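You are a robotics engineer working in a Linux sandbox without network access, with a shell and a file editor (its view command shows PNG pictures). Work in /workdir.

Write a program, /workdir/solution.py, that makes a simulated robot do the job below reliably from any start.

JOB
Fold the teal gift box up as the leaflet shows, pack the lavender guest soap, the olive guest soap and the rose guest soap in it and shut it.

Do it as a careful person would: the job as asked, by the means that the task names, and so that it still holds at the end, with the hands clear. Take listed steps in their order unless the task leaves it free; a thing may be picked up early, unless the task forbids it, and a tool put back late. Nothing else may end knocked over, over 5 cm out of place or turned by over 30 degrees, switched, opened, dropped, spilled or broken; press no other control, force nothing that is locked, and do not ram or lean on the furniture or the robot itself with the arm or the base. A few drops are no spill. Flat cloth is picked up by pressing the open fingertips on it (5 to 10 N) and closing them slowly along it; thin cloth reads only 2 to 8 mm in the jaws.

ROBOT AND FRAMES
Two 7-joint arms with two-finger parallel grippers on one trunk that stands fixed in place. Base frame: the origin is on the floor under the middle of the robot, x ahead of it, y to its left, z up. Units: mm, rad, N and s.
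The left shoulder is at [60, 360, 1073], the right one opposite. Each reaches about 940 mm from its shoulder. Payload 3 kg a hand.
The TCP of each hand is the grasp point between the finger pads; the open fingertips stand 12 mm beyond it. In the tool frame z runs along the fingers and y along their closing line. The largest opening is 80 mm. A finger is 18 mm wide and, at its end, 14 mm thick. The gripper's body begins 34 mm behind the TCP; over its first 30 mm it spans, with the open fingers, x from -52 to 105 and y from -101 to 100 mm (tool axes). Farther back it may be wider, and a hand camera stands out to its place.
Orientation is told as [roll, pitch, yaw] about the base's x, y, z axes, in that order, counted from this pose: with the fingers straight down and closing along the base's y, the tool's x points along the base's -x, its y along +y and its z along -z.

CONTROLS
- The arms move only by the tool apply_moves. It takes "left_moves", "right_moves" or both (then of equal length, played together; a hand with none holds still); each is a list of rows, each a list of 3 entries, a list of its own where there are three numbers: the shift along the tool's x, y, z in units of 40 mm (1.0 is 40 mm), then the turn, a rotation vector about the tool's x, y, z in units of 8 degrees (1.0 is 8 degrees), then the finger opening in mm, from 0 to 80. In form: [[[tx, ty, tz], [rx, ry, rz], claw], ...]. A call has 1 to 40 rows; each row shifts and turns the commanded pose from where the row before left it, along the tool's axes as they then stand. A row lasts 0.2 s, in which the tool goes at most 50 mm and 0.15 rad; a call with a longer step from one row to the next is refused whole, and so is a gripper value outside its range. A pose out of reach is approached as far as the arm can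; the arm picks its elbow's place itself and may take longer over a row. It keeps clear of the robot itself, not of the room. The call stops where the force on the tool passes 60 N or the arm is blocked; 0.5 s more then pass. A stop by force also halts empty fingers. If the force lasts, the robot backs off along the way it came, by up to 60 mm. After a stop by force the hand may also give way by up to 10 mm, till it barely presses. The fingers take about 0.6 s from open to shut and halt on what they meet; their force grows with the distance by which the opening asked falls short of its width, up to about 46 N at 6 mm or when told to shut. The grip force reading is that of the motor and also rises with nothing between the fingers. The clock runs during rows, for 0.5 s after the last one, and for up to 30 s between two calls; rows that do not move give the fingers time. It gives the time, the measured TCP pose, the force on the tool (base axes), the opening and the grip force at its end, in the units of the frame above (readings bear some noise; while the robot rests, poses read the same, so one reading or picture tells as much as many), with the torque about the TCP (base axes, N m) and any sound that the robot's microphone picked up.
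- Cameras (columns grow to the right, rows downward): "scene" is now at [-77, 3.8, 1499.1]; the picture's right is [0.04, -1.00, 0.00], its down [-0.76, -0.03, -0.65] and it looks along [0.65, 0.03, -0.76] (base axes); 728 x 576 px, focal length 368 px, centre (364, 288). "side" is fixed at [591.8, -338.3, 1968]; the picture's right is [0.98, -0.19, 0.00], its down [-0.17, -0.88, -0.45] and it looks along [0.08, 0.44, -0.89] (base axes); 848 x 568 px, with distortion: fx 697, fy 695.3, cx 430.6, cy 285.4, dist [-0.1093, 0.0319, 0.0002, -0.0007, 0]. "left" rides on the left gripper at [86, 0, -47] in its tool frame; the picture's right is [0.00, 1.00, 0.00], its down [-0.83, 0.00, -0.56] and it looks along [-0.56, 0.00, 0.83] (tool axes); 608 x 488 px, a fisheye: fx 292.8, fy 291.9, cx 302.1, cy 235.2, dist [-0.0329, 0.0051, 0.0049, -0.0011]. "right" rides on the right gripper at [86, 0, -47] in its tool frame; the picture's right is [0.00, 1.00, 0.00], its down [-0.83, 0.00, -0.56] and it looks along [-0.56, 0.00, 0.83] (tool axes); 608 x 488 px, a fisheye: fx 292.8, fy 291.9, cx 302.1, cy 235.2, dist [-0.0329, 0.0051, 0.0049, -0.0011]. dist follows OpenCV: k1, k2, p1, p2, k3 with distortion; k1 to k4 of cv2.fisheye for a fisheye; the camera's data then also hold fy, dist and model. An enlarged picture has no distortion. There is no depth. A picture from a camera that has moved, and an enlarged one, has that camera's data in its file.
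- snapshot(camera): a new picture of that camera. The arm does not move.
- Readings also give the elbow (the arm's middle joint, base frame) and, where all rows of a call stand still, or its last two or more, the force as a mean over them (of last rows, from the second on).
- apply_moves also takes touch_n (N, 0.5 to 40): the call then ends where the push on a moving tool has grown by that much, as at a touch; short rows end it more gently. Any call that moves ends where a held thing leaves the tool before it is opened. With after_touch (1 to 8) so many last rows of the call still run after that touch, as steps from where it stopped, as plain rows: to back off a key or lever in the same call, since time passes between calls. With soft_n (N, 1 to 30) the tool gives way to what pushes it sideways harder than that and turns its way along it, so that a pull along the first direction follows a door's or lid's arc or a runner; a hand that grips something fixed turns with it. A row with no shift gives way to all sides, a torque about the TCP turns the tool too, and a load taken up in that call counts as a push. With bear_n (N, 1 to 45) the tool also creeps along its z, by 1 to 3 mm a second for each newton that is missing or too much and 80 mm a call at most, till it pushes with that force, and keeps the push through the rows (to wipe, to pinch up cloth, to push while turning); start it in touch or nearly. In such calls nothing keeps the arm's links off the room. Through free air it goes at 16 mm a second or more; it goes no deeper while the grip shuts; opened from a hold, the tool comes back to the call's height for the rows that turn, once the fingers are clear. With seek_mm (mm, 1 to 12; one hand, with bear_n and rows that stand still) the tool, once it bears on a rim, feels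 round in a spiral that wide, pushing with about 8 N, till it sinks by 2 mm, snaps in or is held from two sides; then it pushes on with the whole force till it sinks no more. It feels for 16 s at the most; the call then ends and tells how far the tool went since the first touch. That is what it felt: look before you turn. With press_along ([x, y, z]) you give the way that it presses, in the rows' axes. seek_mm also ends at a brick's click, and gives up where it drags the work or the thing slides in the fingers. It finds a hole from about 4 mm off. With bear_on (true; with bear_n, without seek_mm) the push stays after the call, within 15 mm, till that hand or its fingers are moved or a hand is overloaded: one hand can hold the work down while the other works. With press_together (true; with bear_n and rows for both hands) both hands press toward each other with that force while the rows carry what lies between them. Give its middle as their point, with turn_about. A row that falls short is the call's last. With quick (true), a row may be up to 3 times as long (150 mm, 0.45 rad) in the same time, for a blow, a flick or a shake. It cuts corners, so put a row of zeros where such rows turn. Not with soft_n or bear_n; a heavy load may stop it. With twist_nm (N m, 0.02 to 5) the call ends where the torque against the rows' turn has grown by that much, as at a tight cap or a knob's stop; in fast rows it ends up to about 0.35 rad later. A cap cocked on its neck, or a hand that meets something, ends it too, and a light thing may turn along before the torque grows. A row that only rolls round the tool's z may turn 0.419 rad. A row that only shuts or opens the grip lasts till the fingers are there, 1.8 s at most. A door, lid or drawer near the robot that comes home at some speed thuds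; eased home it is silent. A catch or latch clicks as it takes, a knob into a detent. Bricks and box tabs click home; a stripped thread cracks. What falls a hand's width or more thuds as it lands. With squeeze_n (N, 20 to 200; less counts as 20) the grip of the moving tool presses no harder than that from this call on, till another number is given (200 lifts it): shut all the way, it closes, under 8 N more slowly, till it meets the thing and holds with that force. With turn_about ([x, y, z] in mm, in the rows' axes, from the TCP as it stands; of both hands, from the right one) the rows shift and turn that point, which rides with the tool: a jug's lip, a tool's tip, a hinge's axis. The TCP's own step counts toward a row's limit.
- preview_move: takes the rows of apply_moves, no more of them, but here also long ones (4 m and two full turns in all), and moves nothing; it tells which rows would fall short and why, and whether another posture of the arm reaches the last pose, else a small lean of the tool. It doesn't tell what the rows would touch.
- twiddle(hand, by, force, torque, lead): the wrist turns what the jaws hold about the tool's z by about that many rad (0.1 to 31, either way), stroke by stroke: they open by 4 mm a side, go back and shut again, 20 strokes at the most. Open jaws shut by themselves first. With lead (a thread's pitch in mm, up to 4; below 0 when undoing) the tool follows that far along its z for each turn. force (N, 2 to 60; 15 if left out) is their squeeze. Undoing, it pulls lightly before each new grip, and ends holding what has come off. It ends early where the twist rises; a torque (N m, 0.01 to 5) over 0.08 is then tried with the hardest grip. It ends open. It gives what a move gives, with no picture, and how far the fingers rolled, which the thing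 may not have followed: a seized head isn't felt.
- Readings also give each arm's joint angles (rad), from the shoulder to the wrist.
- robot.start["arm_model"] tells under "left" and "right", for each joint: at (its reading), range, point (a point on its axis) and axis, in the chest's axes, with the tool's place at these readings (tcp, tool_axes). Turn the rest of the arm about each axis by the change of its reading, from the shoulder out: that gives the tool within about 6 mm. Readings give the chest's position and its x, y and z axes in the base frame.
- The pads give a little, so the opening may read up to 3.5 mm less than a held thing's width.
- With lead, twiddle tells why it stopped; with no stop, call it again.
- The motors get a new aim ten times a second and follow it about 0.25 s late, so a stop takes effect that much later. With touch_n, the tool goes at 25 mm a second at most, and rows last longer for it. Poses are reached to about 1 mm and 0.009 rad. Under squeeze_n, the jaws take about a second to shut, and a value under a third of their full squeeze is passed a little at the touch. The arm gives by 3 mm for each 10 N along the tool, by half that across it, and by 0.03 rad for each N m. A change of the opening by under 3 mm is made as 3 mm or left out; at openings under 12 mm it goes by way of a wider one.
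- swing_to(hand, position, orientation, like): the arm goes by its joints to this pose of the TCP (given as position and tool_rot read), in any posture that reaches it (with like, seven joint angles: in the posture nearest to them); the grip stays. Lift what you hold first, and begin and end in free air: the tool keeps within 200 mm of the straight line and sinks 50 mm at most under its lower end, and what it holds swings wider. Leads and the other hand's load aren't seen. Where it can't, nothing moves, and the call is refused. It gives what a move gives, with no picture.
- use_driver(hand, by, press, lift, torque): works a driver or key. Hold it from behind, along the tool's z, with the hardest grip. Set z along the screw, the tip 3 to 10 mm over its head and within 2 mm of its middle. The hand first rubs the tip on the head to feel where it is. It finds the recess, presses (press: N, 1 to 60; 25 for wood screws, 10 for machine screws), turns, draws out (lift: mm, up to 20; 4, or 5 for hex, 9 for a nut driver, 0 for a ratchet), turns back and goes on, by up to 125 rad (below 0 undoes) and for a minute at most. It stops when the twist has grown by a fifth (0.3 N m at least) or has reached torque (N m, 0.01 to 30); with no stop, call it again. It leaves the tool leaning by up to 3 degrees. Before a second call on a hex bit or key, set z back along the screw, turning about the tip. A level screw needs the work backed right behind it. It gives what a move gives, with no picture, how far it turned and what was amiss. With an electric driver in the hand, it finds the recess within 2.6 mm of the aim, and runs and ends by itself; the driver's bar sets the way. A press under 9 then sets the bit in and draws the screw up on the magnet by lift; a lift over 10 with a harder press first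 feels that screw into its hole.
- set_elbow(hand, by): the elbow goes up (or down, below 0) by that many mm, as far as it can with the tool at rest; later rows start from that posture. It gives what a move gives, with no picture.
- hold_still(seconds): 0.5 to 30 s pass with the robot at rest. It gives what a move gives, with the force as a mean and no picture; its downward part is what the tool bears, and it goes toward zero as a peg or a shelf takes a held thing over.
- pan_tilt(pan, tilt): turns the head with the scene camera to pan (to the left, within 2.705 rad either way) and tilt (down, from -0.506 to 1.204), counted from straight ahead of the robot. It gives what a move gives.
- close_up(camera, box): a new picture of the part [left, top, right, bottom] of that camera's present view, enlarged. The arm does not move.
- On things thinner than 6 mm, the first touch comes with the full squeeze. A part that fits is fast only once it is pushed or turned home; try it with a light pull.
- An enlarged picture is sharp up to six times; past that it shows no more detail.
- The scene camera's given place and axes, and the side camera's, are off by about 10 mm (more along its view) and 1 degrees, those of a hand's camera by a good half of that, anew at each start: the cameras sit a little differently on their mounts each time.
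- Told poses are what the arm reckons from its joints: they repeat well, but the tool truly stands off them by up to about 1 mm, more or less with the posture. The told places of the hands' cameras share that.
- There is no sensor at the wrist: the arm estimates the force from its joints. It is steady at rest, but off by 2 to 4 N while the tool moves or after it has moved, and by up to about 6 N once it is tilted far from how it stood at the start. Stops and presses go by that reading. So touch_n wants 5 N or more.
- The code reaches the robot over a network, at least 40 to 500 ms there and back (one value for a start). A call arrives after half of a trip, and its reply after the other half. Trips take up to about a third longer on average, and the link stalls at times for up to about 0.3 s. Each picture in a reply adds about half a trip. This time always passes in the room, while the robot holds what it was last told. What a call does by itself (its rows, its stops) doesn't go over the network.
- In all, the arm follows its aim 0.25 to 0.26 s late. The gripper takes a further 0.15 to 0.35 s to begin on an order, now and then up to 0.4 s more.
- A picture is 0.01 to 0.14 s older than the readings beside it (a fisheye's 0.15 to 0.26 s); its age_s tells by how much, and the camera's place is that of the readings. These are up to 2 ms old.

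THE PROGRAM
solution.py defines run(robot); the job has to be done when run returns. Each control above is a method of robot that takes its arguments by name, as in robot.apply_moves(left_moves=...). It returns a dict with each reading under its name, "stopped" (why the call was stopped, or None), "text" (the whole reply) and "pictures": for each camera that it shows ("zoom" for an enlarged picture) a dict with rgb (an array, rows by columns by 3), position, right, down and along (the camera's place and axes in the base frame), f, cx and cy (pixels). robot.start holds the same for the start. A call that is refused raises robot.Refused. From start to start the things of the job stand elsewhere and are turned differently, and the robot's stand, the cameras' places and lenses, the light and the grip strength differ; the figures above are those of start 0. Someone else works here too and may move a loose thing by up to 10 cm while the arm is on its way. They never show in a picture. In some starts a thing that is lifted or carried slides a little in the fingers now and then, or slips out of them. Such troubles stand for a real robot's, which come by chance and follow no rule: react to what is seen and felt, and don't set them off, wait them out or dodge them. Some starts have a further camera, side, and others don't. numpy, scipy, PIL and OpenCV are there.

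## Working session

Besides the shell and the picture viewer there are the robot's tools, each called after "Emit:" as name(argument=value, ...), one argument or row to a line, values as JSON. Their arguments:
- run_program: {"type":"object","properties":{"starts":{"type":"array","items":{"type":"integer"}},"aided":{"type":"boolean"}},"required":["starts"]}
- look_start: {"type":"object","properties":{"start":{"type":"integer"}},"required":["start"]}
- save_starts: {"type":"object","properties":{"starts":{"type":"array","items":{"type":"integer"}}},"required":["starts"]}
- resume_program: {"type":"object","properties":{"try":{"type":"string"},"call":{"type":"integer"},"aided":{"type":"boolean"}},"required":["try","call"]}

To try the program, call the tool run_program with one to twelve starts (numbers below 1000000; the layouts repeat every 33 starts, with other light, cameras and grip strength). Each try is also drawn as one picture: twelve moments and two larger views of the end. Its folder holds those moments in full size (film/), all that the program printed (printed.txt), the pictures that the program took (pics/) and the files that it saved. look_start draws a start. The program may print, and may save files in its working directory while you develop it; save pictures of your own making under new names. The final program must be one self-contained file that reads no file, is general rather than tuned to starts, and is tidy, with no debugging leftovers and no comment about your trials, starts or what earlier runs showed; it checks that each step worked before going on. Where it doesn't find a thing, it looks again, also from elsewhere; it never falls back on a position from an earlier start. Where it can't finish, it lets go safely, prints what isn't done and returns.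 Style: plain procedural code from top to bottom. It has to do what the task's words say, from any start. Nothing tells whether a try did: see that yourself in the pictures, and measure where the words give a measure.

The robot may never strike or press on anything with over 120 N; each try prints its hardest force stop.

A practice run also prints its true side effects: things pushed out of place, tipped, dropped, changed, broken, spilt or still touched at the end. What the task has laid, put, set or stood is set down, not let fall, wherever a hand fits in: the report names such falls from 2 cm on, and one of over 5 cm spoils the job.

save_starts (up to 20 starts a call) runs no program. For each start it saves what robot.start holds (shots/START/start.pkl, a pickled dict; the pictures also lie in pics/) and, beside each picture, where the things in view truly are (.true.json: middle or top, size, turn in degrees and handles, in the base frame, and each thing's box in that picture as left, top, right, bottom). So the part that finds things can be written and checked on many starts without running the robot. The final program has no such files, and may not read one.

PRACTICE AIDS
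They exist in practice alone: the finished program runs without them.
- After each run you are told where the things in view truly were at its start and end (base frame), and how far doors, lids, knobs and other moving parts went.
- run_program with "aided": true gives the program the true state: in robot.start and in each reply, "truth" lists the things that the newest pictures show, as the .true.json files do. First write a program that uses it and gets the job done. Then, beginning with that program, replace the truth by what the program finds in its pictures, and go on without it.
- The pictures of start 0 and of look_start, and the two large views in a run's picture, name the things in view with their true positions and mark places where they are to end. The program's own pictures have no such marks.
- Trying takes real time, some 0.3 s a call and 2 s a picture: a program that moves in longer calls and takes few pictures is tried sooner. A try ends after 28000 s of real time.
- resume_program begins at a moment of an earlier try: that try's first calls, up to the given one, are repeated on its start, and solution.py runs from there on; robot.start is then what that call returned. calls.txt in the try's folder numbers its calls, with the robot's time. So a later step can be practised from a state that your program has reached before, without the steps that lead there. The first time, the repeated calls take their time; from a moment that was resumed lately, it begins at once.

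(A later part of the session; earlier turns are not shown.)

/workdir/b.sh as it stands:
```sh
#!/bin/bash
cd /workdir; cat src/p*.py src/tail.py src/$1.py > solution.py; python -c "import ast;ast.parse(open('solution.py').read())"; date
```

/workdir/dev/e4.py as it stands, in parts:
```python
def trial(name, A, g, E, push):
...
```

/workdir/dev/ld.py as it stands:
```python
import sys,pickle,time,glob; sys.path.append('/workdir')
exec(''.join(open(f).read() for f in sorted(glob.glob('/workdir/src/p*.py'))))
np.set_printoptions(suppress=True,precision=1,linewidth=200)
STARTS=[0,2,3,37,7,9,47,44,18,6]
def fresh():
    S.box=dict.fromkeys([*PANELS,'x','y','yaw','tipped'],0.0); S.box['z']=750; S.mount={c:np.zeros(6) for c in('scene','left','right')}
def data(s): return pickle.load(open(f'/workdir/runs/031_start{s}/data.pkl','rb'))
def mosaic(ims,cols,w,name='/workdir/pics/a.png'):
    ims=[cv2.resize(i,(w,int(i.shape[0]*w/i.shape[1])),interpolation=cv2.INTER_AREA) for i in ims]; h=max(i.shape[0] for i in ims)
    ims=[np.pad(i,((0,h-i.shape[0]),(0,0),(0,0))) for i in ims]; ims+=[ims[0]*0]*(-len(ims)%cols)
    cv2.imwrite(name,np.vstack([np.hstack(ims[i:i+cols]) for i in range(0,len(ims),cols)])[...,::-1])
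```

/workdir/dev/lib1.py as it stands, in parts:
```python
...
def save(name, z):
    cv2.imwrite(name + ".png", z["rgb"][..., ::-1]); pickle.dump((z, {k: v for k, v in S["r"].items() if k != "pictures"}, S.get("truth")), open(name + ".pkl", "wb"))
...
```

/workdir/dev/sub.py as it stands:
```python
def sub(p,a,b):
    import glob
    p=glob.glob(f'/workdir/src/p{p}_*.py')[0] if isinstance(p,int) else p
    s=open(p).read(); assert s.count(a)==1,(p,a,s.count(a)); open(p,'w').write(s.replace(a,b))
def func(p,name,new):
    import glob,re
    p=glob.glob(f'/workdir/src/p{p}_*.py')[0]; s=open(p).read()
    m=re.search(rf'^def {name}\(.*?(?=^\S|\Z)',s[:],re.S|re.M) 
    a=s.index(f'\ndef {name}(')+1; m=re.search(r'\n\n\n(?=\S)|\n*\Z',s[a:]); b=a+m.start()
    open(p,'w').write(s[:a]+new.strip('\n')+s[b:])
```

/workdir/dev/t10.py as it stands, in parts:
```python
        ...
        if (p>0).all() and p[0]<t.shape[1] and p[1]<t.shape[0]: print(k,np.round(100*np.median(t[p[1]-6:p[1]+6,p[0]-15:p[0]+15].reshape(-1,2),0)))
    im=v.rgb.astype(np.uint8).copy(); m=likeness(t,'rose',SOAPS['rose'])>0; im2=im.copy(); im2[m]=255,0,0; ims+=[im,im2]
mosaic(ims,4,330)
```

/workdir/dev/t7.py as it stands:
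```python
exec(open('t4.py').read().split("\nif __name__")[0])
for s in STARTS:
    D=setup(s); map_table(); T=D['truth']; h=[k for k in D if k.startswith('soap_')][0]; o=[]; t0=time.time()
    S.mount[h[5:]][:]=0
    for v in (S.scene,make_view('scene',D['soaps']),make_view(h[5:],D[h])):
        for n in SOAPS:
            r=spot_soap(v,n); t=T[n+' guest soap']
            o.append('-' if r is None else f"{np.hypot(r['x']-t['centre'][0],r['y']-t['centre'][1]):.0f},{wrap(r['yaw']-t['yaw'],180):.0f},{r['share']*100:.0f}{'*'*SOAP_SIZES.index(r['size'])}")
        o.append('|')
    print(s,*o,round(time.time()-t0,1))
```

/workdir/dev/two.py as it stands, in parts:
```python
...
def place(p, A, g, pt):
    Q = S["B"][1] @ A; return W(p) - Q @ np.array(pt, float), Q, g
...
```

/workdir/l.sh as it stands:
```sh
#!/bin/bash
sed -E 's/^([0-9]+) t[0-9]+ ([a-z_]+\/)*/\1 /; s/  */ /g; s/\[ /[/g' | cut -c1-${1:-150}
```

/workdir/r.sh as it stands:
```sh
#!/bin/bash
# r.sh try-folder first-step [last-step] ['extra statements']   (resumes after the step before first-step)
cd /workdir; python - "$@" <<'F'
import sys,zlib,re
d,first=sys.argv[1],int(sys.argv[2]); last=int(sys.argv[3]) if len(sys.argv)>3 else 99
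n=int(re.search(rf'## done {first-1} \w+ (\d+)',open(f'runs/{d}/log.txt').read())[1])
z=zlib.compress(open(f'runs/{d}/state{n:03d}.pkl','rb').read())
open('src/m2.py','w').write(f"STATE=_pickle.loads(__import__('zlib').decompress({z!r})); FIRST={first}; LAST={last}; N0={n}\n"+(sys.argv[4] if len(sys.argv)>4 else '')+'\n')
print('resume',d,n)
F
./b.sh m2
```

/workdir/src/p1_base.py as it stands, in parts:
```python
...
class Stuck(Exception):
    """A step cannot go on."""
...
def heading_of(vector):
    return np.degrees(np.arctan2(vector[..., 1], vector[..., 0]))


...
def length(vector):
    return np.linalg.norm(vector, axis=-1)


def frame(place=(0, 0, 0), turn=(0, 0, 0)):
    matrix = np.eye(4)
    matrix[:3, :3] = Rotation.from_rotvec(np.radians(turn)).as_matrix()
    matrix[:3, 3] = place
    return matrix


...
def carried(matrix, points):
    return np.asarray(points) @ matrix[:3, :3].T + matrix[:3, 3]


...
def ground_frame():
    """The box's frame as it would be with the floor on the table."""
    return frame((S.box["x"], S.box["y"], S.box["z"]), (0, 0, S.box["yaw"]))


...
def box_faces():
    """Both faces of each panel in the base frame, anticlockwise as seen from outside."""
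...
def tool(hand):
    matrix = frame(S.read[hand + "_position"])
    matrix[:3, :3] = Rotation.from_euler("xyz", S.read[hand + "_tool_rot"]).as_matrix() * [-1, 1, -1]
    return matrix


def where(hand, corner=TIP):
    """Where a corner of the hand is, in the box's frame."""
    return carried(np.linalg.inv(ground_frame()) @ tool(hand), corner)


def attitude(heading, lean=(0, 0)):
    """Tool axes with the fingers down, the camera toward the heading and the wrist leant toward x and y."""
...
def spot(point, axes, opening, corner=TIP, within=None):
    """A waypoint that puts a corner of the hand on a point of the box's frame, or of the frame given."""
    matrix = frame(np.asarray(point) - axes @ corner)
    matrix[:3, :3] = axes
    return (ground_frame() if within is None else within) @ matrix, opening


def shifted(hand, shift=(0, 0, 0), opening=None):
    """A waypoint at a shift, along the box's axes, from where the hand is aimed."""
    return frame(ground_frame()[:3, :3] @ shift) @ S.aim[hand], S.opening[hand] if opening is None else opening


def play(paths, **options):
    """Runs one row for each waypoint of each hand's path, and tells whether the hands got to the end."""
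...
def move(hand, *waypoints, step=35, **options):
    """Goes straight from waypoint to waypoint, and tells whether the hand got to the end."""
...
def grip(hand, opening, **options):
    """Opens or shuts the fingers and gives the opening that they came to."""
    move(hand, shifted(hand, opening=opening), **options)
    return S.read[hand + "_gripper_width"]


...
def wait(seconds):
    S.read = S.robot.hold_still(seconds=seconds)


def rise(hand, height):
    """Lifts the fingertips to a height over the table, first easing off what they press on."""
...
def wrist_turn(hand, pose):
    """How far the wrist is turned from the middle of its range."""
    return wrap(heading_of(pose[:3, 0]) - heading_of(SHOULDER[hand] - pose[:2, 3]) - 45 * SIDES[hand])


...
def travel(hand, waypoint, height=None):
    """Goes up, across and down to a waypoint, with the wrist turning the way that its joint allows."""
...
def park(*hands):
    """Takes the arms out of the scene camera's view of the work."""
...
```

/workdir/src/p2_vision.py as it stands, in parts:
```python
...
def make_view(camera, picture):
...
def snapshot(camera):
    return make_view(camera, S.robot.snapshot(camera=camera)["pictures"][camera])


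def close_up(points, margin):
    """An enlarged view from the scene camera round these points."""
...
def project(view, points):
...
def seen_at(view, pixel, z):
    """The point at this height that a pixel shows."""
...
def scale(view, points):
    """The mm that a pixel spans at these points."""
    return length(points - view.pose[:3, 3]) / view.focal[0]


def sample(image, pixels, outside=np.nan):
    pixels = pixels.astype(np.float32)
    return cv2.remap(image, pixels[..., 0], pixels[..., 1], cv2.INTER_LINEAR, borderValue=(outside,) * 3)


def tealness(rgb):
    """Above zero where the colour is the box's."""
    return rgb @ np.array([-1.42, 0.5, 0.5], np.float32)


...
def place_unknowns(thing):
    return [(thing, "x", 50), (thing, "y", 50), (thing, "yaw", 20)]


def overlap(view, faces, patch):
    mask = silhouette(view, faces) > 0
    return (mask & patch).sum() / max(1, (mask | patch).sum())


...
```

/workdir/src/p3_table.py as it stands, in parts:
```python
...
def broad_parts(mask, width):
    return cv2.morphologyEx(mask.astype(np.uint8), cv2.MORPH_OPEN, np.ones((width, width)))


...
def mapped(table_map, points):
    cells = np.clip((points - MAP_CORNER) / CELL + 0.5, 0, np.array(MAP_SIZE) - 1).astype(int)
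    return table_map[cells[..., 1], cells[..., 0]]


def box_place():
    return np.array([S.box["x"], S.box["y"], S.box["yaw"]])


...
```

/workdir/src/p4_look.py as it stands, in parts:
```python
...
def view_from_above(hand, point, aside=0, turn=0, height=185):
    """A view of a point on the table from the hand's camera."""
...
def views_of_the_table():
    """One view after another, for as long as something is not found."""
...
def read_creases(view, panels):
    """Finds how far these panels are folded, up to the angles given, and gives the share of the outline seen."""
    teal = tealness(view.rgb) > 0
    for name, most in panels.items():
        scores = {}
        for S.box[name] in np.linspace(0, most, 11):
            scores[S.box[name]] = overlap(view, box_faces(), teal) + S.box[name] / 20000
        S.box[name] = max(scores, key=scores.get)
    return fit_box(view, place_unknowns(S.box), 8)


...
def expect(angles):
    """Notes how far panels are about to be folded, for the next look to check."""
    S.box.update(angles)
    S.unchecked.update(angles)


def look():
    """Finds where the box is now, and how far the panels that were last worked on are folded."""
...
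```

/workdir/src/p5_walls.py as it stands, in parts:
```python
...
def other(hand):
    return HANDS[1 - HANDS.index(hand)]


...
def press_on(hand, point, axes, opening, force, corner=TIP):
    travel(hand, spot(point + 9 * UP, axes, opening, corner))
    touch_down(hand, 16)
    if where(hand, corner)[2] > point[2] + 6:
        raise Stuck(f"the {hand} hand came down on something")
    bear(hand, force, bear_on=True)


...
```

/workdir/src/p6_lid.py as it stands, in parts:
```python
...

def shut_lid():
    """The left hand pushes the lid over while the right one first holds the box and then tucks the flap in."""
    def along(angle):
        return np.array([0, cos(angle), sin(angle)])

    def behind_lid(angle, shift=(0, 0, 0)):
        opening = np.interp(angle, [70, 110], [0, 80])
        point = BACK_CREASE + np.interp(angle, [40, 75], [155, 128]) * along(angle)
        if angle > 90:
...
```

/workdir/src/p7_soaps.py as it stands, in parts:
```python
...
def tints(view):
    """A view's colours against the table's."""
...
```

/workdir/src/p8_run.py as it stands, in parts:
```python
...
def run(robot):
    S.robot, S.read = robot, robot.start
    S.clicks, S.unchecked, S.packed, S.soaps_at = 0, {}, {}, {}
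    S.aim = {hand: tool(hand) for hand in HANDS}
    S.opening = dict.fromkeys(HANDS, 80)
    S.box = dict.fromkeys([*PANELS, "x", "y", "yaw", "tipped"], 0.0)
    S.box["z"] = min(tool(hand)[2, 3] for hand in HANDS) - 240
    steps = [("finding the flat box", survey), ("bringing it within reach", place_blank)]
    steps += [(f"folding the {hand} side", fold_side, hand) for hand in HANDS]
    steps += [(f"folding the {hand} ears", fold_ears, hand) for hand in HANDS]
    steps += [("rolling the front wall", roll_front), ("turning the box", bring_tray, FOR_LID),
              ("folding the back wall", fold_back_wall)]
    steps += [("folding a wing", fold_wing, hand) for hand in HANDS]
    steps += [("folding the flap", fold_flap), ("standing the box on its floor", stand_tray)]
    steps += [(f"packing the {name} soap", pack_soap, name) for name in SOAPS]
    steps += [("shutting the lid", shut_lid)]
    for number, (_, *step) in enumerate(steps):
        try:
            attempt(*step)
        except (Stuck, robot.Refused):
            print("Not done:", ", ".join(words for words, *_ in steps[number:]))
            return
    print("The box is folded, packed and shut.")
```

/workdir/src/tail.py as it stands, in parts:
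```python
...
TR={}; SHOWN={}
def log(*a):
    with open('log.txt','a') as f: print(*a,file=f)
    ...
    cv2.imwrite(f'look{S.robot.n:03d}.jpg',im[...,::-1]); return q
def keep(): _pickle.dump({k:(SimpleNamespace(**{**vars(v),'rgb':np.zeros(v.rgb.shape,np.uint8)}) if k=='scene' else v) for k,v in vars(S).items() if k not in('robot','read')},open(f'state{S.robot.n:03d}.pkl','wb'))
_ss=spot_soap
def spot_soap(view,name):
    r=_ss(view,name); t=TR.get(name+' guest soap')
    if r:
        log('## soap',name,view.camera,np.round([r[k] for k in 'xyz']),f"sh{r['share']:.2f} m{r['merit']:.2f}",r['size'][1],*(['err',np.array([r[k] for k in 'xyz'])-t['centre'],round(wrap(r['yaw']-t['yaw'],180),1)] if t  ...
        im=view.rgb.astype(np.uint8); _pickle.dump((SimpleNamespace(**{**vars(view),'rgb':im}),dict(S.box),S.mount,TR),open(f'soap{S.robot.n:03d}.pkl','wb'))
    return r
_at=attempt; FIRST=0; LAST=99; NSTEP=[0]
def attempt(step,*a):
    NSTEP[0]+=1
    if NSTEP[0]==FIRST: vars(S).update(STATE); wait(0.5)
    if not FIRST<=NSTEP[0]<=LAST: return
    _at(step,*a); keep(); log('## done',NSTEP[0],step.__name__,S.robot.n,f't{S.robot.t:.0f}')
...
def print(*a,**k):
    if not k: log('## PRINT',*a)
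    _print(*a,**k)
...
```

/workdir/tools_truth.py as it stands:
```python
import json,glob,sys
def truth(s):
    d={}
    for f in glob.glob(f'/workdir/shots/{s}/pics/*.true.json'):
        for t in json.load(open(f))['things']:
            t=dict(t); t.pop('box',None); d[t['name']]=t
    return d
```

View /workdir/pics/a.png

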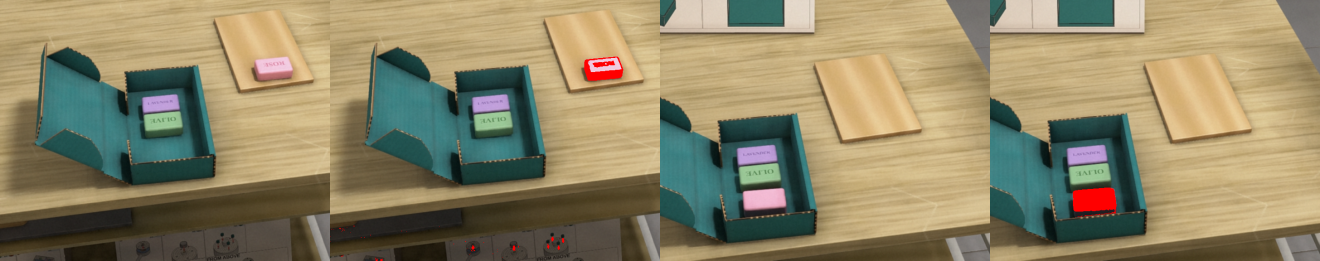

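```bash
cd /workdir/dev; cat > t11.py <<'E'
exec(open('ld.py').read())
from tools_truth import truth
fresh(); rows=[]
def tint(rgb): return np.log((rgb[...,::2]+4)/(rgb[...,1:2]+4))
for s in [*range(20),*range(33,53)]:
    st=pickle.load(open(f'/workdir/shots/{s}/start.pkl','rb')); T=truth(s); v=make_view('scene',st['pictures']['scene']); v.rgb=st['pictures']['scene']['rgb'].astype(np.float32)
    if not all(n+' guest soap' in T for n in SOAPS): continue
    P=project(v,np.array([T[n+' guest soap']['centre'] for n in SOAPS])+[0,0,8]); t=tint(cv2.blur(v.rgb,(5,5)))
    best=max(((lambda c:(c[0,1]-c[1,1]+c[2,0]-c[1,0]+c[2,1]-c[1,1]+c[0,0]-c[1,0]))(sample(t,(P+[dx,dy])[None])[0]),dx,dy) for dx in range(-14,15) for dy in range(-14,15))
    c=sample(t,(P+best[1:])[None])[0]; br=sample(v.rgb,(P+best[1:])[None])[0]
    if c[2,0]-c[1,0]<0.3: print(s,'hidden'); continue
    B=np.array(T['teal gift box']['centre']); g=np.mgrid[-150:150:10,-350:250:10].reshape(2,-1).T; rgb=sample(v.rgb,project(v,B+np.c_[g,g[:,0]*0])[None])[0]
    tl=tealness(rgb)>5; tab=np.median(tint(rgb[~tl]),0); box=np.median(tint(rgb[tl]),0)
    w=np.median(tint(np.vstack([v.rgb[420:470,20:100].reshape(-1,3),v.rgb[430:480,630:710].reshape(-1,3)])),0); allm=np.median(tint(v.rgb).reshape(-1,2),0)
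    rows.append([*c,tab,box,w,allm])
R=np.array(rows)*100; print(len(R)); np.save('/workdir/pics/tints.npy',R)
for name,ref in (('raw',R[:,0]*0),('table',R[:,3]),('box',R[:,4]),('white',R[:,5]),('median',R[:,6]),('soapmean',R[:,:3].mean(1))):
    d=R[:,:5]-ref[:,None]; print(name,*[f'{m[0]:.0f},{m[1]:.0f}±{q[0]:.0f},{q[1]:.0f}' for m,q in zip(d.mean(0),d.std(0))])
d=R[:,:5]-R[:,5:6]; print(d.min(0).T,d.max(0).T)
E
python t11.py
```

```text
40
raw 17,31±5,5 -26,-28±5,6 35,12±5,5 19,-27±7,11 -65,-1±8,7
table -2,58±4,9 -45,-1±6,9 15,39±5,9 0,0±0,0 -84,26±9,10
box 82,32±8,5 39,-27±6,4 99,13±9,5 84,-26±9,10 0,0±0,0
white 15,32±3,3 -29,-27±3,3 32,14±4,3 17,-26±5,9 -67,0±7,4
median 15,33±2,3 -29,-26±2,3 32,15±4,3 17,-25±5,9 -67,1±7,3
soapmean 9,26±2,2 -35,-33±3,3 26,7±3,2 11,-32±5,9 -73,-6±7,4
[[  7.1 -33.6  20.9   6.6 -80.6]
 [ 23.2 -33.5   4.2 -49.9  -9.2]] [[ 19.4 -23.8  39.2  26.2 -55.4]
 [ 38.4 -19.5  20.  -10.4  10. ]]
```

```bash
cd /workdir && cat > src/p7_soaps.py <<'E'


# ---------------------------------------------------------------- the soaps

# Tints are the logarithms of red and of blue over green.
SOAPS = {"lavender": (0.15, 0.33), "olive": (-0.29, -0.26), "rose": (0.32, 0.15)}
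SURROUNDINGS = [(0.17, -0.25), (0.18, -0.5), (0, 0), (-0.67, 0), (-0.35, 0)]  # wood, grey things and the box
SOAP_SIZES = [(60, 36, 21), (60, 21, 36)]
BOARD_THICKNESS = 10


def soap_middle(soap):
    return np.array([soap[key] for key in "xyz"])


def soap_faces(soap):
    pose = frame(soap_middle(soap), soap["yaw"] * UP)
    half = np.array(soap["size"]) / 2 - 0.7  # its edges are rounded
    ring = np.array([(1, -1, 0), (1, 1, 0), (-1, 1, 0), (-1, -1, 0)])
    top, bottom = carried(pose, (ring + UP) * half), carried(pose, (ring - UP) * half)
    return [top, bottom[::-1]] + [np.array([bottom[k - 1], bottom[k], top[k], top[k - 1]]) for k in range(4)]


def in_box(point):
    return (abs(carried(np.linalg.inv(ground_frame()), point)[:2]) < (90, 52)).all()


def tints(view):
    """The tint of each pixel of a view, and that of the table in it."""
    tint = np.log((view.rgb[..., ::2] + 4) / (view.rgb[..., 1:2] + 4))
    bare = MAP_CORNER + CELL * np.argwhere((S.inside > 30) & (S.room > 60))[::5, ::-1]
    pixels = project(view, np.insert(bare.astype(float), 2, S.box["z"], -1))[None]
    colours = sample(view.rgb, pixels, 0)
    seen = (colours.min(-1) > 30) & (tealness(colours) < 0)
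    return tint, np.median(sample(tint, pixels, 0)[seen], 0) if seen.any() else SURROUNDINGS[0]


def true_tints(view):
    """A view's tints without its camera's colour cast. The whole room, as the scene camera shows it, is grey."""
    (room, table), (tint, table_here) = tints(S.scene), tints(view)
    return tint - table_here + table - np.median(room, (0, 1))


def likeness(tint, name, colour):
    """Above zero where a tint is nearer to this soap's colour than to any other."""
    others = SURROUNDINGS + [SOAPS[other_name] for other_name in SOAPS if other_name != name]
    return (np.min([length(tint - rival) for rival in others], 0) - length(tint - colour)).astype(np.float32)


def spot_soap(view, name):
    """The soap as a view shows it, or None."""
    tint, best = true_tints(view), (0, None)
    patches = broad_parts((likeness(tint, name, SOAPS[name]) > 0) & (view.rgb.max(-1) > 40), 5)
    _, labels, stats, centres = cv2.connectedComponentsWithStats(patches)
    for label in 1 + np.argsort(-stats[1:, cv2.CC_STAT_AREA])[:8]:
        middle = seen_at(view, centres[label], S.box["z"] + 20)
        area = stats[label, cv2.CC_STAT_AREA] * scale(view, middle) ** 2
        if not 700 < area < 6000 or mapped(S.inside, middle[:2]) < -20:
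            continue
        field = likeness(tint, name, np.median(tint[labels == label], 0))
        ground = S.box["z"] + (CARD if in_box(middle) else BOARD_THICKNESS)
        for size, yaw in product(SOAP_SIZES, range(0, 180, 45)):
            soap = dict(zip("xyz", seen_at(view, centres[label], ground + size[2] / 2)), yaw=yaw, size=size)
            height = [] if view.camera == "scene" else [(soap, "z", 3)]
            score = fit(view, field, partial(soap_faces, soap), place_unknowns(soap) + height, 16)
            score += overlap(view, soap_faces(soap), labels == label) - 0.05 * SOAP_SIZES.index(size)
            best = max(best, (score - (1.0 if in_box(middle) else 1.25), soap), key=lambda trial: trial[0])
    return best[1]


def soap_views(name):
    """Close views of the table, from where the soap was last seen outward, and then views from the hands."""
    park(*HANDS)
    tiles = np.mgrid[450:1000:250, -750:800:250].reshape(2, -1).T
    tiles = tiles[mapped(S.inside, tiles) > -100]
    last = soap_middle(S.soaps[name])[:2] if name in S.soaps else box_place()[:2]
    for tile in [last] + sorted(tiles, key=lambda tile: length(tile - last)):
        yield close_up(np.array([[*tile, S.box["z"]]]), 210)
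    for beside_box in ((0, 0, 0), (150, -60, 0), (0, -150, 0)):
        yield view_from_above("right", carried(ground_frame(), beside_box), turn=90, height=200)
    yield from (view for view in views_of_the_table() if view.camera != "scene")


def find_soap(name):
    for view in soap_views(name):
        soap = spot_soap(view, name)
        if soap:
            S.soaps[name] = soap
            return soap_middle(soap)
    raise Stuck(f"the {name} soap is not to be seen")


def arm_stretch(hand, pose):
    """The distance from the shoulder to the wrist."""
    out = carried(pose, (0, 0, -207)) - [*SHOULDER[hand], S.read["chest position"][2]]
    return np.hypot(out @ pose[:3, 2], length(out @ pose[:3, :2]) - 88)


def crowding(pose, opening, points):
    """How far these points reach into the hand or into a margin round it."""
    x, y, z = carried(np.linalg.inv(pose), points).T
    behind_tips = TIP[2] - z
    thickness = np.interp(behind_tips, [0, 34], [FINGER_THICKNESS, 25.5])
    fingers = [FINGER_HALF_WIDTH - abs(x), opening / 2 + thickness - abs(y), behind_tips]
    palm = [35 - abs(x), 102 - abs(y), behind_tips - 46]
    camera = [81 - abs(x - 29), 45 - abs(y), behind_tips - 46]
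    return max(0, 4 + np.min([fingers, palm, camera], 1).max())


def choose_grasp(name, hands):
    """The grasp on a soap that keeps clearest of other things and is as upright as the arm's reach allows."""
    soap, grasps = S.soaps[name], []
    faces = box_faces() + [soap_faces(S.soaps[other_name])[0] for other_name in S.soaps if other_name != name]
    edges = np.vstack([np.linspace(face, np.roll(face, 1, 0), 20).reshape(-1, 3) for face in faces])
    edges = edges[np.argsort(length(edges - soap_middle(soap)))[:1500]]
    for turn, lean, sideways, gap in product((-90, 90, 0, 180), range(-8, 41, 4), range(-12, 13, 4), (20, 9)):
        width, depth = soap["size"][:2] if turn % 180 else soap["size"][1::-1]
        height = max(8 - soap["size"][2] / 2, soap["size"][2] / 2 - 16) + abs(lean) / 12
        pose, opening = spot(height * UP, attitude(0, (-lean, sideways)), width + gap,
                             within=frame(soap_middle(soap), (soap["yaw"] + turn) * UP))
        cost = abs(lean) + 2 * abs(sideways) + 12 * crowding(pose, opening, edges) - 2.5 * width - gap
        for hand in hands:
            stretch, twist = arm_stretch(hand, pose), abs(wrist_turn(hand, pose))
            strain = 5 * max(0, stretch - 698) + 5 * max(0, twist - 150) + twist / 60 + stretch / 50
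            grasps.append(SimpleNamespace(cost=cost + strain, hand=hand, pose=pose, opening=opening, lean=lean,
                                          size=(depth, width, soap["size"][2])))
    return min(grasps, key=lambda grasp: grasp.cost)


def short_of(grasp, distance, opening=None):
    return grasp.pose @ frame((0, 0, -distance)), grasp.opening if opening is None else opening


def holds(grasp):
    return abs(S.read[grasp.hand + "_gripper_width"] - grasp.size[1]) < 17 < S.read[grasp.hand + "_gripper_width"]


def take_soap(name):
    """Looks at the soap from close by and takes it."""
    for _ in range(4):
        grasp = choose_grasp(name, HANDS)
        park(other(grasp.hand))
        travel(grasp.hand, short_of(grasp, 90, 80))
        soap = spot_soap(snapshot(grasp.hand), name)
        if soap is None:
            break
        earlier, S.soaps[name] = grasp, soap
        grasp = choose_grasp(name, [grasp.hand])
        if length(grasp.pose[:3, 3] - earlier.pose[:3, 3]) > 25:
            continue
        travel(grasp.hand, short_of(grasp, 70), 70)
        go(grasp.hand, short_of(grasp, 45))
        if not move(grasp.hand, short_of(grasp, 0), step=5, touch_n=8):
            move(grasp.hand, shifted(grasp.hand, 2 * UP))
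            if length(tool(grasp.hand)[:3, 3] - grasp.pose[:3, 3]) > 8:
                raise Stuck(f"the fingers did not get down beside the {name} soap")
        grip(grasp.hand, 0)
        if not holds(grasp):
            raise Stuck(f"the fingers did not get the {name} soap")
        grasp.middle = carried(np.linalg.inv(tool(grasp.hand)), soap_middle(soap)) * [1, 0, 1]
        return grasp
    raise Stuck(f"the {name} soap is not where it was seen")


def free_place(name, half_width):
    """The x in the box at which a soap keeps clear of the other soaps, and of the sides where the wings go."""
    places = np.arange(half_width - 80, 81 - half_width)
    gaps = [np.full(len(places), 8)]
    for other_name, soap in S.soaps.items():
        if other_name != name and in_box(soap_middle(soap)):
            x = carried(np.linalg.inv(ground_frame()), soap_faces(soap)[0])[:, 0]
            gaps.append(np.maximum(x.min() - places, places - x.max()) - half_width)
    return places[np.argmax(np.min(gaps, 0) - np.maximum(abs(places) - 44, 0) / 5 + places / 100)]


def lay_soap(name, grasp):
    """Carries the held soap low over the front wall and sets it down in the box."""
    def over(heading, height):
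        return spot((x, 4, height), attitude(heading), 0, grasp.middle)

    # A soap that was taken at a slant comes down on one edge and settles away from the camera.
    hand, lean, (half_width, _, half_height) = grasp.hand, grasp.lean, np.array(grasp.size) / 2
    x = free_place(name, half_width) - half_width * (1 - cos(lean)) * np.sign(lean) - half_height * sin(lean)
    hang = half_height * cos(lean) + half_width * abs(sin(lean))
    low = RIM + hang + 10
    go(hand, (tool(hand) @ frame((0, 0, -30)), 0), step=10)
    behind_box = where(hand)[1] > 30
    travel(hand, over(heading_of(tool(hand)[:3, 0]) - S.box["yaw"], low), None if behind_box else low)
    travel(hand, over(180, low), RIM)
    if not holds(grasp):
        raise Stuck(f"the {name} soap slipped out of the fingers")
    move(hand, over(180, CARD + hang - 1), step=4, touch_n=10)
    if not holds(grasp) or where(hand, grasp.middle)[2] > hang + 30:
        raise Stuck(f"the {name} soap was not set down in the box")
    grip(hand, min(80, S.read[hand + "_gripper_width"] + 7))
    rise(hand, 85)


def pack_soap(name):
    """Lays a soap in the box. One that has fallen in is taken up once more to be set in its place."""
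    for other_name in SOAPS.keys() - S.soaps.keys():
        find_soap(other_name)
    if in_box(find_soap(name)):
        if name in S.settled:
            return
        S.settled.add(name)
    S.unchecked = {"back wall": BACK_BEND}
    grasp = take_soap(name)
    try:
        lay_soap(name, grasp)
    except Stuck:
        if holds(grasp):
            travel(grasp.hand, short_of(grasp, 90, 0))
            move(grasp.hand, short_of(grasp, 0, 0), step=5, touch_n=8)
        raise
    S.settled.add(name)
    look()
    if not in_box(find_soap(name)):
        raise Stuck(f"the {name} soap is not in the box")
E
python - <<'E'
exec(open('dev/sub.py').read())
sub(8,'S.clicks, S.unchecked, S.packed, S.soaps_at = 0, {}, {}, {}','S.clicks, S.unchecked, S.soaps, S.settled = 0, {}, {}, set()')
s=open('src/p6_lid.py').read(); s=s[:s.index('def shut_lid')]+'''def tuck_flap():
    """The left hand pushes the lid over while the right one first holds the box and then bends the flap in."""
    def along(angle):
        return np.array([0, cos(angle), sin(angle)])

    def behind_lid(angle, shift=(0, 0, 0)):
        opening = np.interp(angle, [70, 110], [0, 80])
        point = BACK_CREASE + np.interp(angle, [40, 75], [155, 128]) * along(angle)
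        if angle > 90:
            point = LID_CREASE + 80 * along(angle)
        return spot(point + CARD / 2 * along(angle - 90) + shift, attitude(180, (0, 38)), opening,
                    (0, -opening / 2 - FINGER_THICKNESS, TIP[2]))

    def on_flap(lid, flap, gap=CARD / 2):
        point = LID_CREASE + 113 * along(lid) + 21 * along(lid + flap) + gap * along(lid + flap - 90)
        return spot(point, axes, 50, corner)

    axes, corner = attitude(270, (0, -33)), (-FINGER_HALF_WIDTH, 0, TIP[2])
    press_on("right", (0, FRONT - 0.5, RIM), axes, 50, 15, corner)
    first = min(S.box["back wall"] - 9, 80)
    travel("left", behind_lid(first, (0, 15, 0)))
    go("left", *[behind_lid(angle) for angle in np.linspace(first, 90, 20)], touch_n=15)
    go("left", *[behind_lid(angle) for angle in range(95, 151, 5)], touch_n=15)
    move("right", shifted("right", (0, -3, 10)))
    S.aim["right"] = tool("right")
    go("right", shifted("right", (0, -23, 30)), on_flap(150, 60, 14), on_flap(150, 60, 6), step=8)
    angles = [*np.linspace((150, 60), (152, 112), 12), *np.linspace((153, 112), (163, 112), 8)]
    play({"left": [behind_lid(lid) for lid, _ in angles], "right": [on_flap(*both) for both in angles]})
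    go("right", shifted("right", (0, -60, 30)), step=20)
    park("right")
    move("left", *[behind_lid(angle) for angle in (166, 169, 172)], touch_n=15)
    go("left", shifted("left", (0, 20, 40)), step=10)


def shut_lid():
    ajar = S.box["back wall"] + S.box["lid"] > 155
    expect({"back wall": 90, "lid": 90}) if ajar else S.unchecked.update({"back wall": 90, "lid": 90})
    if not ajar:
        tuck_flap()
    expect({"back wall": 90, "lid": 90, "flap": 90})
    travel("left", spot((0, -35, RIM + 30), attitude(90), 60), 110)
    move("left", spot((0, -35, RIM + 1), attitude(90), 60), step=4, touch_n=15)
    wait(3)
    rise("left", 120)
    wait(3)
    look()
    if S.box["back wall"] + S.box["lid"] < 174:
        raise Stuck("the lid did not stay shut")
'''
s=s.replace('''    ajar = S.box["back wall"] + S.box["lid"] > 155
    expect({"back wall": 90, "lid": 90}) if ajar else S.unchecked.update({"back wall": 90, "lid": 90})
    if not ajar:
''','''    S.unchecked = {"back wall": 90, "lid": 90, "flap": 90}
    if S.box["back wall"] + S.box["lid"] < 155:
''').replace('''    expect({"back wall": 90, "lid": 90, "flap": 90})
''','''    expect(S.unchecked)
''')
open('src/p6_lid.py','w').write(s)
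sub(4,'''    for name, most in panels.items():
        scores = {}
        for S.box[name] in np.linspace(0, most, 11):
''','''    for name, most in 3 * list(panels.items()):
        scores = {}
        for S.box[name] in np.linspace(0, most, 19):
''')
sub('/workdir/src/tail.py','''f"sh{r['share']:.2f} m{r['merit']:.2f}",''','')
sub('/workdir/src/tail.py',"np.zeros(v.rgb.shape,np.uint8)","v.rgb.astype(np.uint8)")
sub('/workdir/src/tail.py',"vars(S).update(STATE); wait(0.5)","vars(S).update(STATE); S.scene=snapshot('scene'); wait(0.5)")
sub('/workdir/src/tail.py',"    if r:\n        log('## soap'","    if not r: log('## soap',name,view.camera,'none')\n    if r:\n        log('## soap'")
sub('/workdir/src/tail.py',"        im=view.rgb.astype(np.uint8); _pickle.dump((SimpleNamespace(**{**vars(view),'rgb':im}),dict(S.box),S.mount,TR),open(f'soap","    if 1:\n        im=view.rgb.astype(np.uint8); _pickle.dump((SimpleNamespace(**{**vars(view),'rgb':im}),dict(S.box),S.mount,TR),open(f'soap")
E
sed -i "s/,{r\['share'\]\*100:.0f}/,{r['z']-t['centre'][2]:.0f}/" dev/t7.py; cd dev; python t7.py; cd ..; ./r.sh 043_start4 17
```

```text
0 - 10,1,-0 8,-2,-0 | 7,1,-0 7,0,-0 7,0,-0 | 5,-0,-3 4,0,-4 3,-0,-0 | 2.7
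2 - 2,-0,-0 1,-2,-0 | 1,1,-0 1,0,-0 1,-0,-0 | 5,0,-3 5,0,-7 4,1,-2 | 2.6
3 - - 4,1,-0 | - - 3,0,-0 | 1,-1,-0 2,-0,-2 5,-1,2 | 2.0
37 - 2,-6,-0 2,2,-0 | 2,-1,-0 1,-1,-0 1,-0,-0 | 4,0,5 4,-0,2 6,-0,5 | 2.7
7 - 3,4,-0 4,3,-0 | 1,-1,-0 1,-0,-0 1,0,-0 | 2,-0,0 3,0,1 3,0,4 | 2.5
9 - 4,0,-0 5,0,-0 | 3,1,-0 3,-3,-0 3,1,-0 | 4,-1,-6 3,0,-6 2,1,-3 | 2.6
47 - - - | - - 1,1,0 | 8,1,2 9,0,-1 8,1,1 | 1.7
44 - 4,-7,-0 3,-1,0 | 2,1,0 2,1,0 1,0,0 | 6,-0,9 5,0,6 4,-1,7 | 2.5
18 2,1,-1 5,-0,7* 3,3,-1 | 2,-1,-1 2,-1,-1 2,0,-1 | 6,-0,-1 5,0,-4 5,-0,-2 | 2.5
6 - 4,5,-1 5,7,-1 | 2,0,-1 2,0,-1 2,1,-1 | 2,0,1 4,1,-5 6,-0,-6 | 2.7
resume 043_start4 403
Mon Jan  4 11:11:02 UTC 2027
```

Emit:
resume_program(
  try="043_start4",
  call=403,
  aided=true,
)

```text
start 4: the program ran to its end; ended at 1053 s after 32 calls; force stops 0; side effects: none; picture: runs/044_start4/film.png
truly, at the start (base frame, mm): teal gift box middle [683.0, 279.0, 736.0], turned -175.0 degrees; lavender guest soap middle [886.0, -60.0, 755.0], turned 107.0 degrees; teal gift box inside top [683.0, 277.0, 738.0], turned -175.0 degrees; olive guest soap middle [816.0, -77.0, 755.0], turned 104.0 degrees; rose guest soap middle [746.0, -95.0, 755.0], turned 101.0 degrees; teal gift box right side middle [563.0, 268.0, 736.0], turned to 0.0 degrees (shut 90.0, open 0.0); teal gift box right back ear middle [571.0, 183.0, 736.0], turned to 0.0 degrees (shut 90.0, open 0.0); teal gift box right front ear middle [555.0, 355.0, 736.0], turned to -0.0 degrees (shut 90.0, open 0.0); teal gift box right lid wing middle [589.0, 100.0, 736.0], turned to 0.0 degrees (shut 90.0, open 0.0); teal gift box back wall middle [691.0, 193.0, 736.0], turned to -0.0 degrees (shut 90.0, open 0.0); hand towel middle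 [776.0, -370.0, 1168.0], its own corners [[658.0, -398.0, 1040.0], [893.0, -356.0, 1041.0], [886.0, -334.0, 1050.0], [659.0, -386.0, 1051.0]], 6% lying open; teal gift box front wall middle [675.0, 364.0, 736.0], turned to -0.0 degrees (shut 90.0, open 0.0); teal gift box wall top middle [673.0, 391.0, 736.0], turned to -0.0 degrees (shut 90.0, open 0.0); teal gift box lid middle [698.0, 113.0, 736.0], turned to -0.0 degrees (shut 90.0, open 0.0); teal gift box inner wall middle [670.0, 418.0, 736.0], turned to -0.0 degrees (shut 90.0, open 0.0); soap drying board middle [816.0, -77.0, 740.0], turned 104.0 degrees
truly, at the end (base frame, mm): teal gift box middle [603.0, 66.0, 736.0], turned 10.0 degrees; lavender guest soap middle [647.0, 79.0, 748.0], turned -79.0 degrees; teal gift box inside top [603.0, 68.0, 738.0], turned 10.0 degrees; olive guest soap middle [609.0, 72.0, 748.0], turned 100.0 degrees; rose guest soap middle [655.0, -66.0, 745.0], turned -165.0 degrees; hand towel middle [776.0, -370.0, 1168.0], its own corners [[658.0, -398.0, 1040.0], [893.0, -356.0, 1041.0], [886.0, -334.0, 1050.0], [659.0, -386.0, 1051.0]], 6% lying open
truly, parts that move: teal gift box right side turns from 90 (shut) to 0 (open) degrees: 0 at the start, 0 to 89.1 on the way, 89.1 at the end; teal gift box right back ear turns from 90 (shut) to 0 (open) degrees: 0 at the start, 0 to 90.1 on the way, 89.4 at the end; teal gift box right front ear turns from 90 (shut) to 0 (open) degrees: -0 at the start, -0 to -0 on the way, -0 at the end; teal gift box right lid wing turns from 90 (shut) to 0 (open) degrees: 0 at the start, 0 to 97 on the way, 97 at the end; teal gift box back wall turns from 90 (shut) to 0 (open) degrees: -0 at the start, -0 to 90.5 on the way, 87.4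 at the end; teal gift box front wall turns from 90 (shut) to 0 (open) degrees: -0 at the start, -0 to 89.4 on the way, 89.4 at the end; teal gift box wall top turns from 90 (shut) to 0 (open) degrees: -0 at the start, -0 to 84.6 on the way, 84.5 at the end; teal gift box lid turns from 90 (shut) to 0 (open) degrees: -0 at the start, -0.8 to 92 on the way, 92 at the end
shut_lid: the right hand came down on something
The box is folded, packed and shut.
```

```bash
cd /workdir && grep -E '=|##|STOP|HEARD|SHORT|touch|shut_lid' $(ls -d runs/* | tail -1)/log.txt | ./l.sh | tail -n +2 | head -40
```

```text
406 travel R [0.4 -66.7 55.8] F [0 -1 4] g59.4 LS=89 RS=89 LBE=83 RBE=89 FW=89 WT=85 IW=94 BW=32 RW=97 rose=(626,9,794,-168,33) soap=(816,-77,740,104,
407 touch_down R [0.2 -66.8 55.5] F [1 0 2] g59.4 touch
## PRINT shut_lid: the right hand came down on something
408 grip R [0.3 -65.6 55.3] F [0 1 0] g79.4 rose=(655,-66,745,-165,180)
## look 0.91/0.94 413 t988 [604. 73. 10.] err [2.1 -2.2 0.1 0.1] BW=30/32 LID=0/-1 LW=91/102 FL=75/69
414 travel R [0.8 -66.3 54.6] F [0 2 0] g50.4
415 touch_down R [0.9 -67.3 45.7] F [0 2 1] g50.4 touch
416 bear R [1.6 -67.2 45.2] F [-3 2 16] g50.2
417 travel L [-0.4 232.4 47.7] F [-1 1 1] g0.0
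418 tuck_flap L [-0.3 89.4 109.9] F [-1 2 1] g39.8 LBE=89 BW=88 LID=5
419 tuck_flap L [0.5 35. 58.4] F [2 3 1] g79.2 BW=90 LID=62
420 tuck_flap R [0.7 -69.9 47.6] F [-1 3 0] g50.4
421 tuck_flap R [0.1 -64.2 95.7] F [1 1 0] g50.4
422 tuck_flap L [1.3 30.8 47.3] F [-1 12 16] g80.0 R [0.4 -54.9 56.3] F [-1 -3 1] g50.4 LID=72 FL=108
423 tuck_flap R [-0.2 -112.9 86.1] F [-1 2 0] g50.4 FL=99
424 rise R [-0. -113.7 190.9] F [0 2 -2] g50.4 box=(603,72,736,10,0) oliv=(608,78,748,100,0)
425 park swing right [0.2 -0.9 0. 2.7 0. 1.3 0.3] lave=(646,85,748,-79,0)
426 tuck_flap L [0.6 24.9 33.3] F [-2 5 10] g79.6 LID=85 FL=94 box=(603,66,736,10,0) lave=(647,79,748,-79,0) oliv=(609,71,748,100,0)
427 tuck_flap L [-0.1 43. 68.9] F [0 0 -2] g79.6 BW=88 LID=87 FL=92
428 rise L [-0.6 43.4 110.6] F [1 0 1] g79.6
429 travel L [0.5 -35.2 80.7] F [0 -3 -1] g59.6
430 shut_lid L [-0.2 -36. 52.9] F [-1 -3 3] g59.6 LID=92 FL=88
431 wait
432 rise L [0.1 -35. 119.4] F [0 -1 -1] g59.6
433 wait
## look 0.87/0.86 435 t1053 [604. 69. 10.] err [1.3 3.3 0.1 0.3] BW=90/87 LID=90/92 LW=91/101 FL=60/88
## done 17 shut_lid 435 t1053
## PRINT The box is folded, packed and shut.
```

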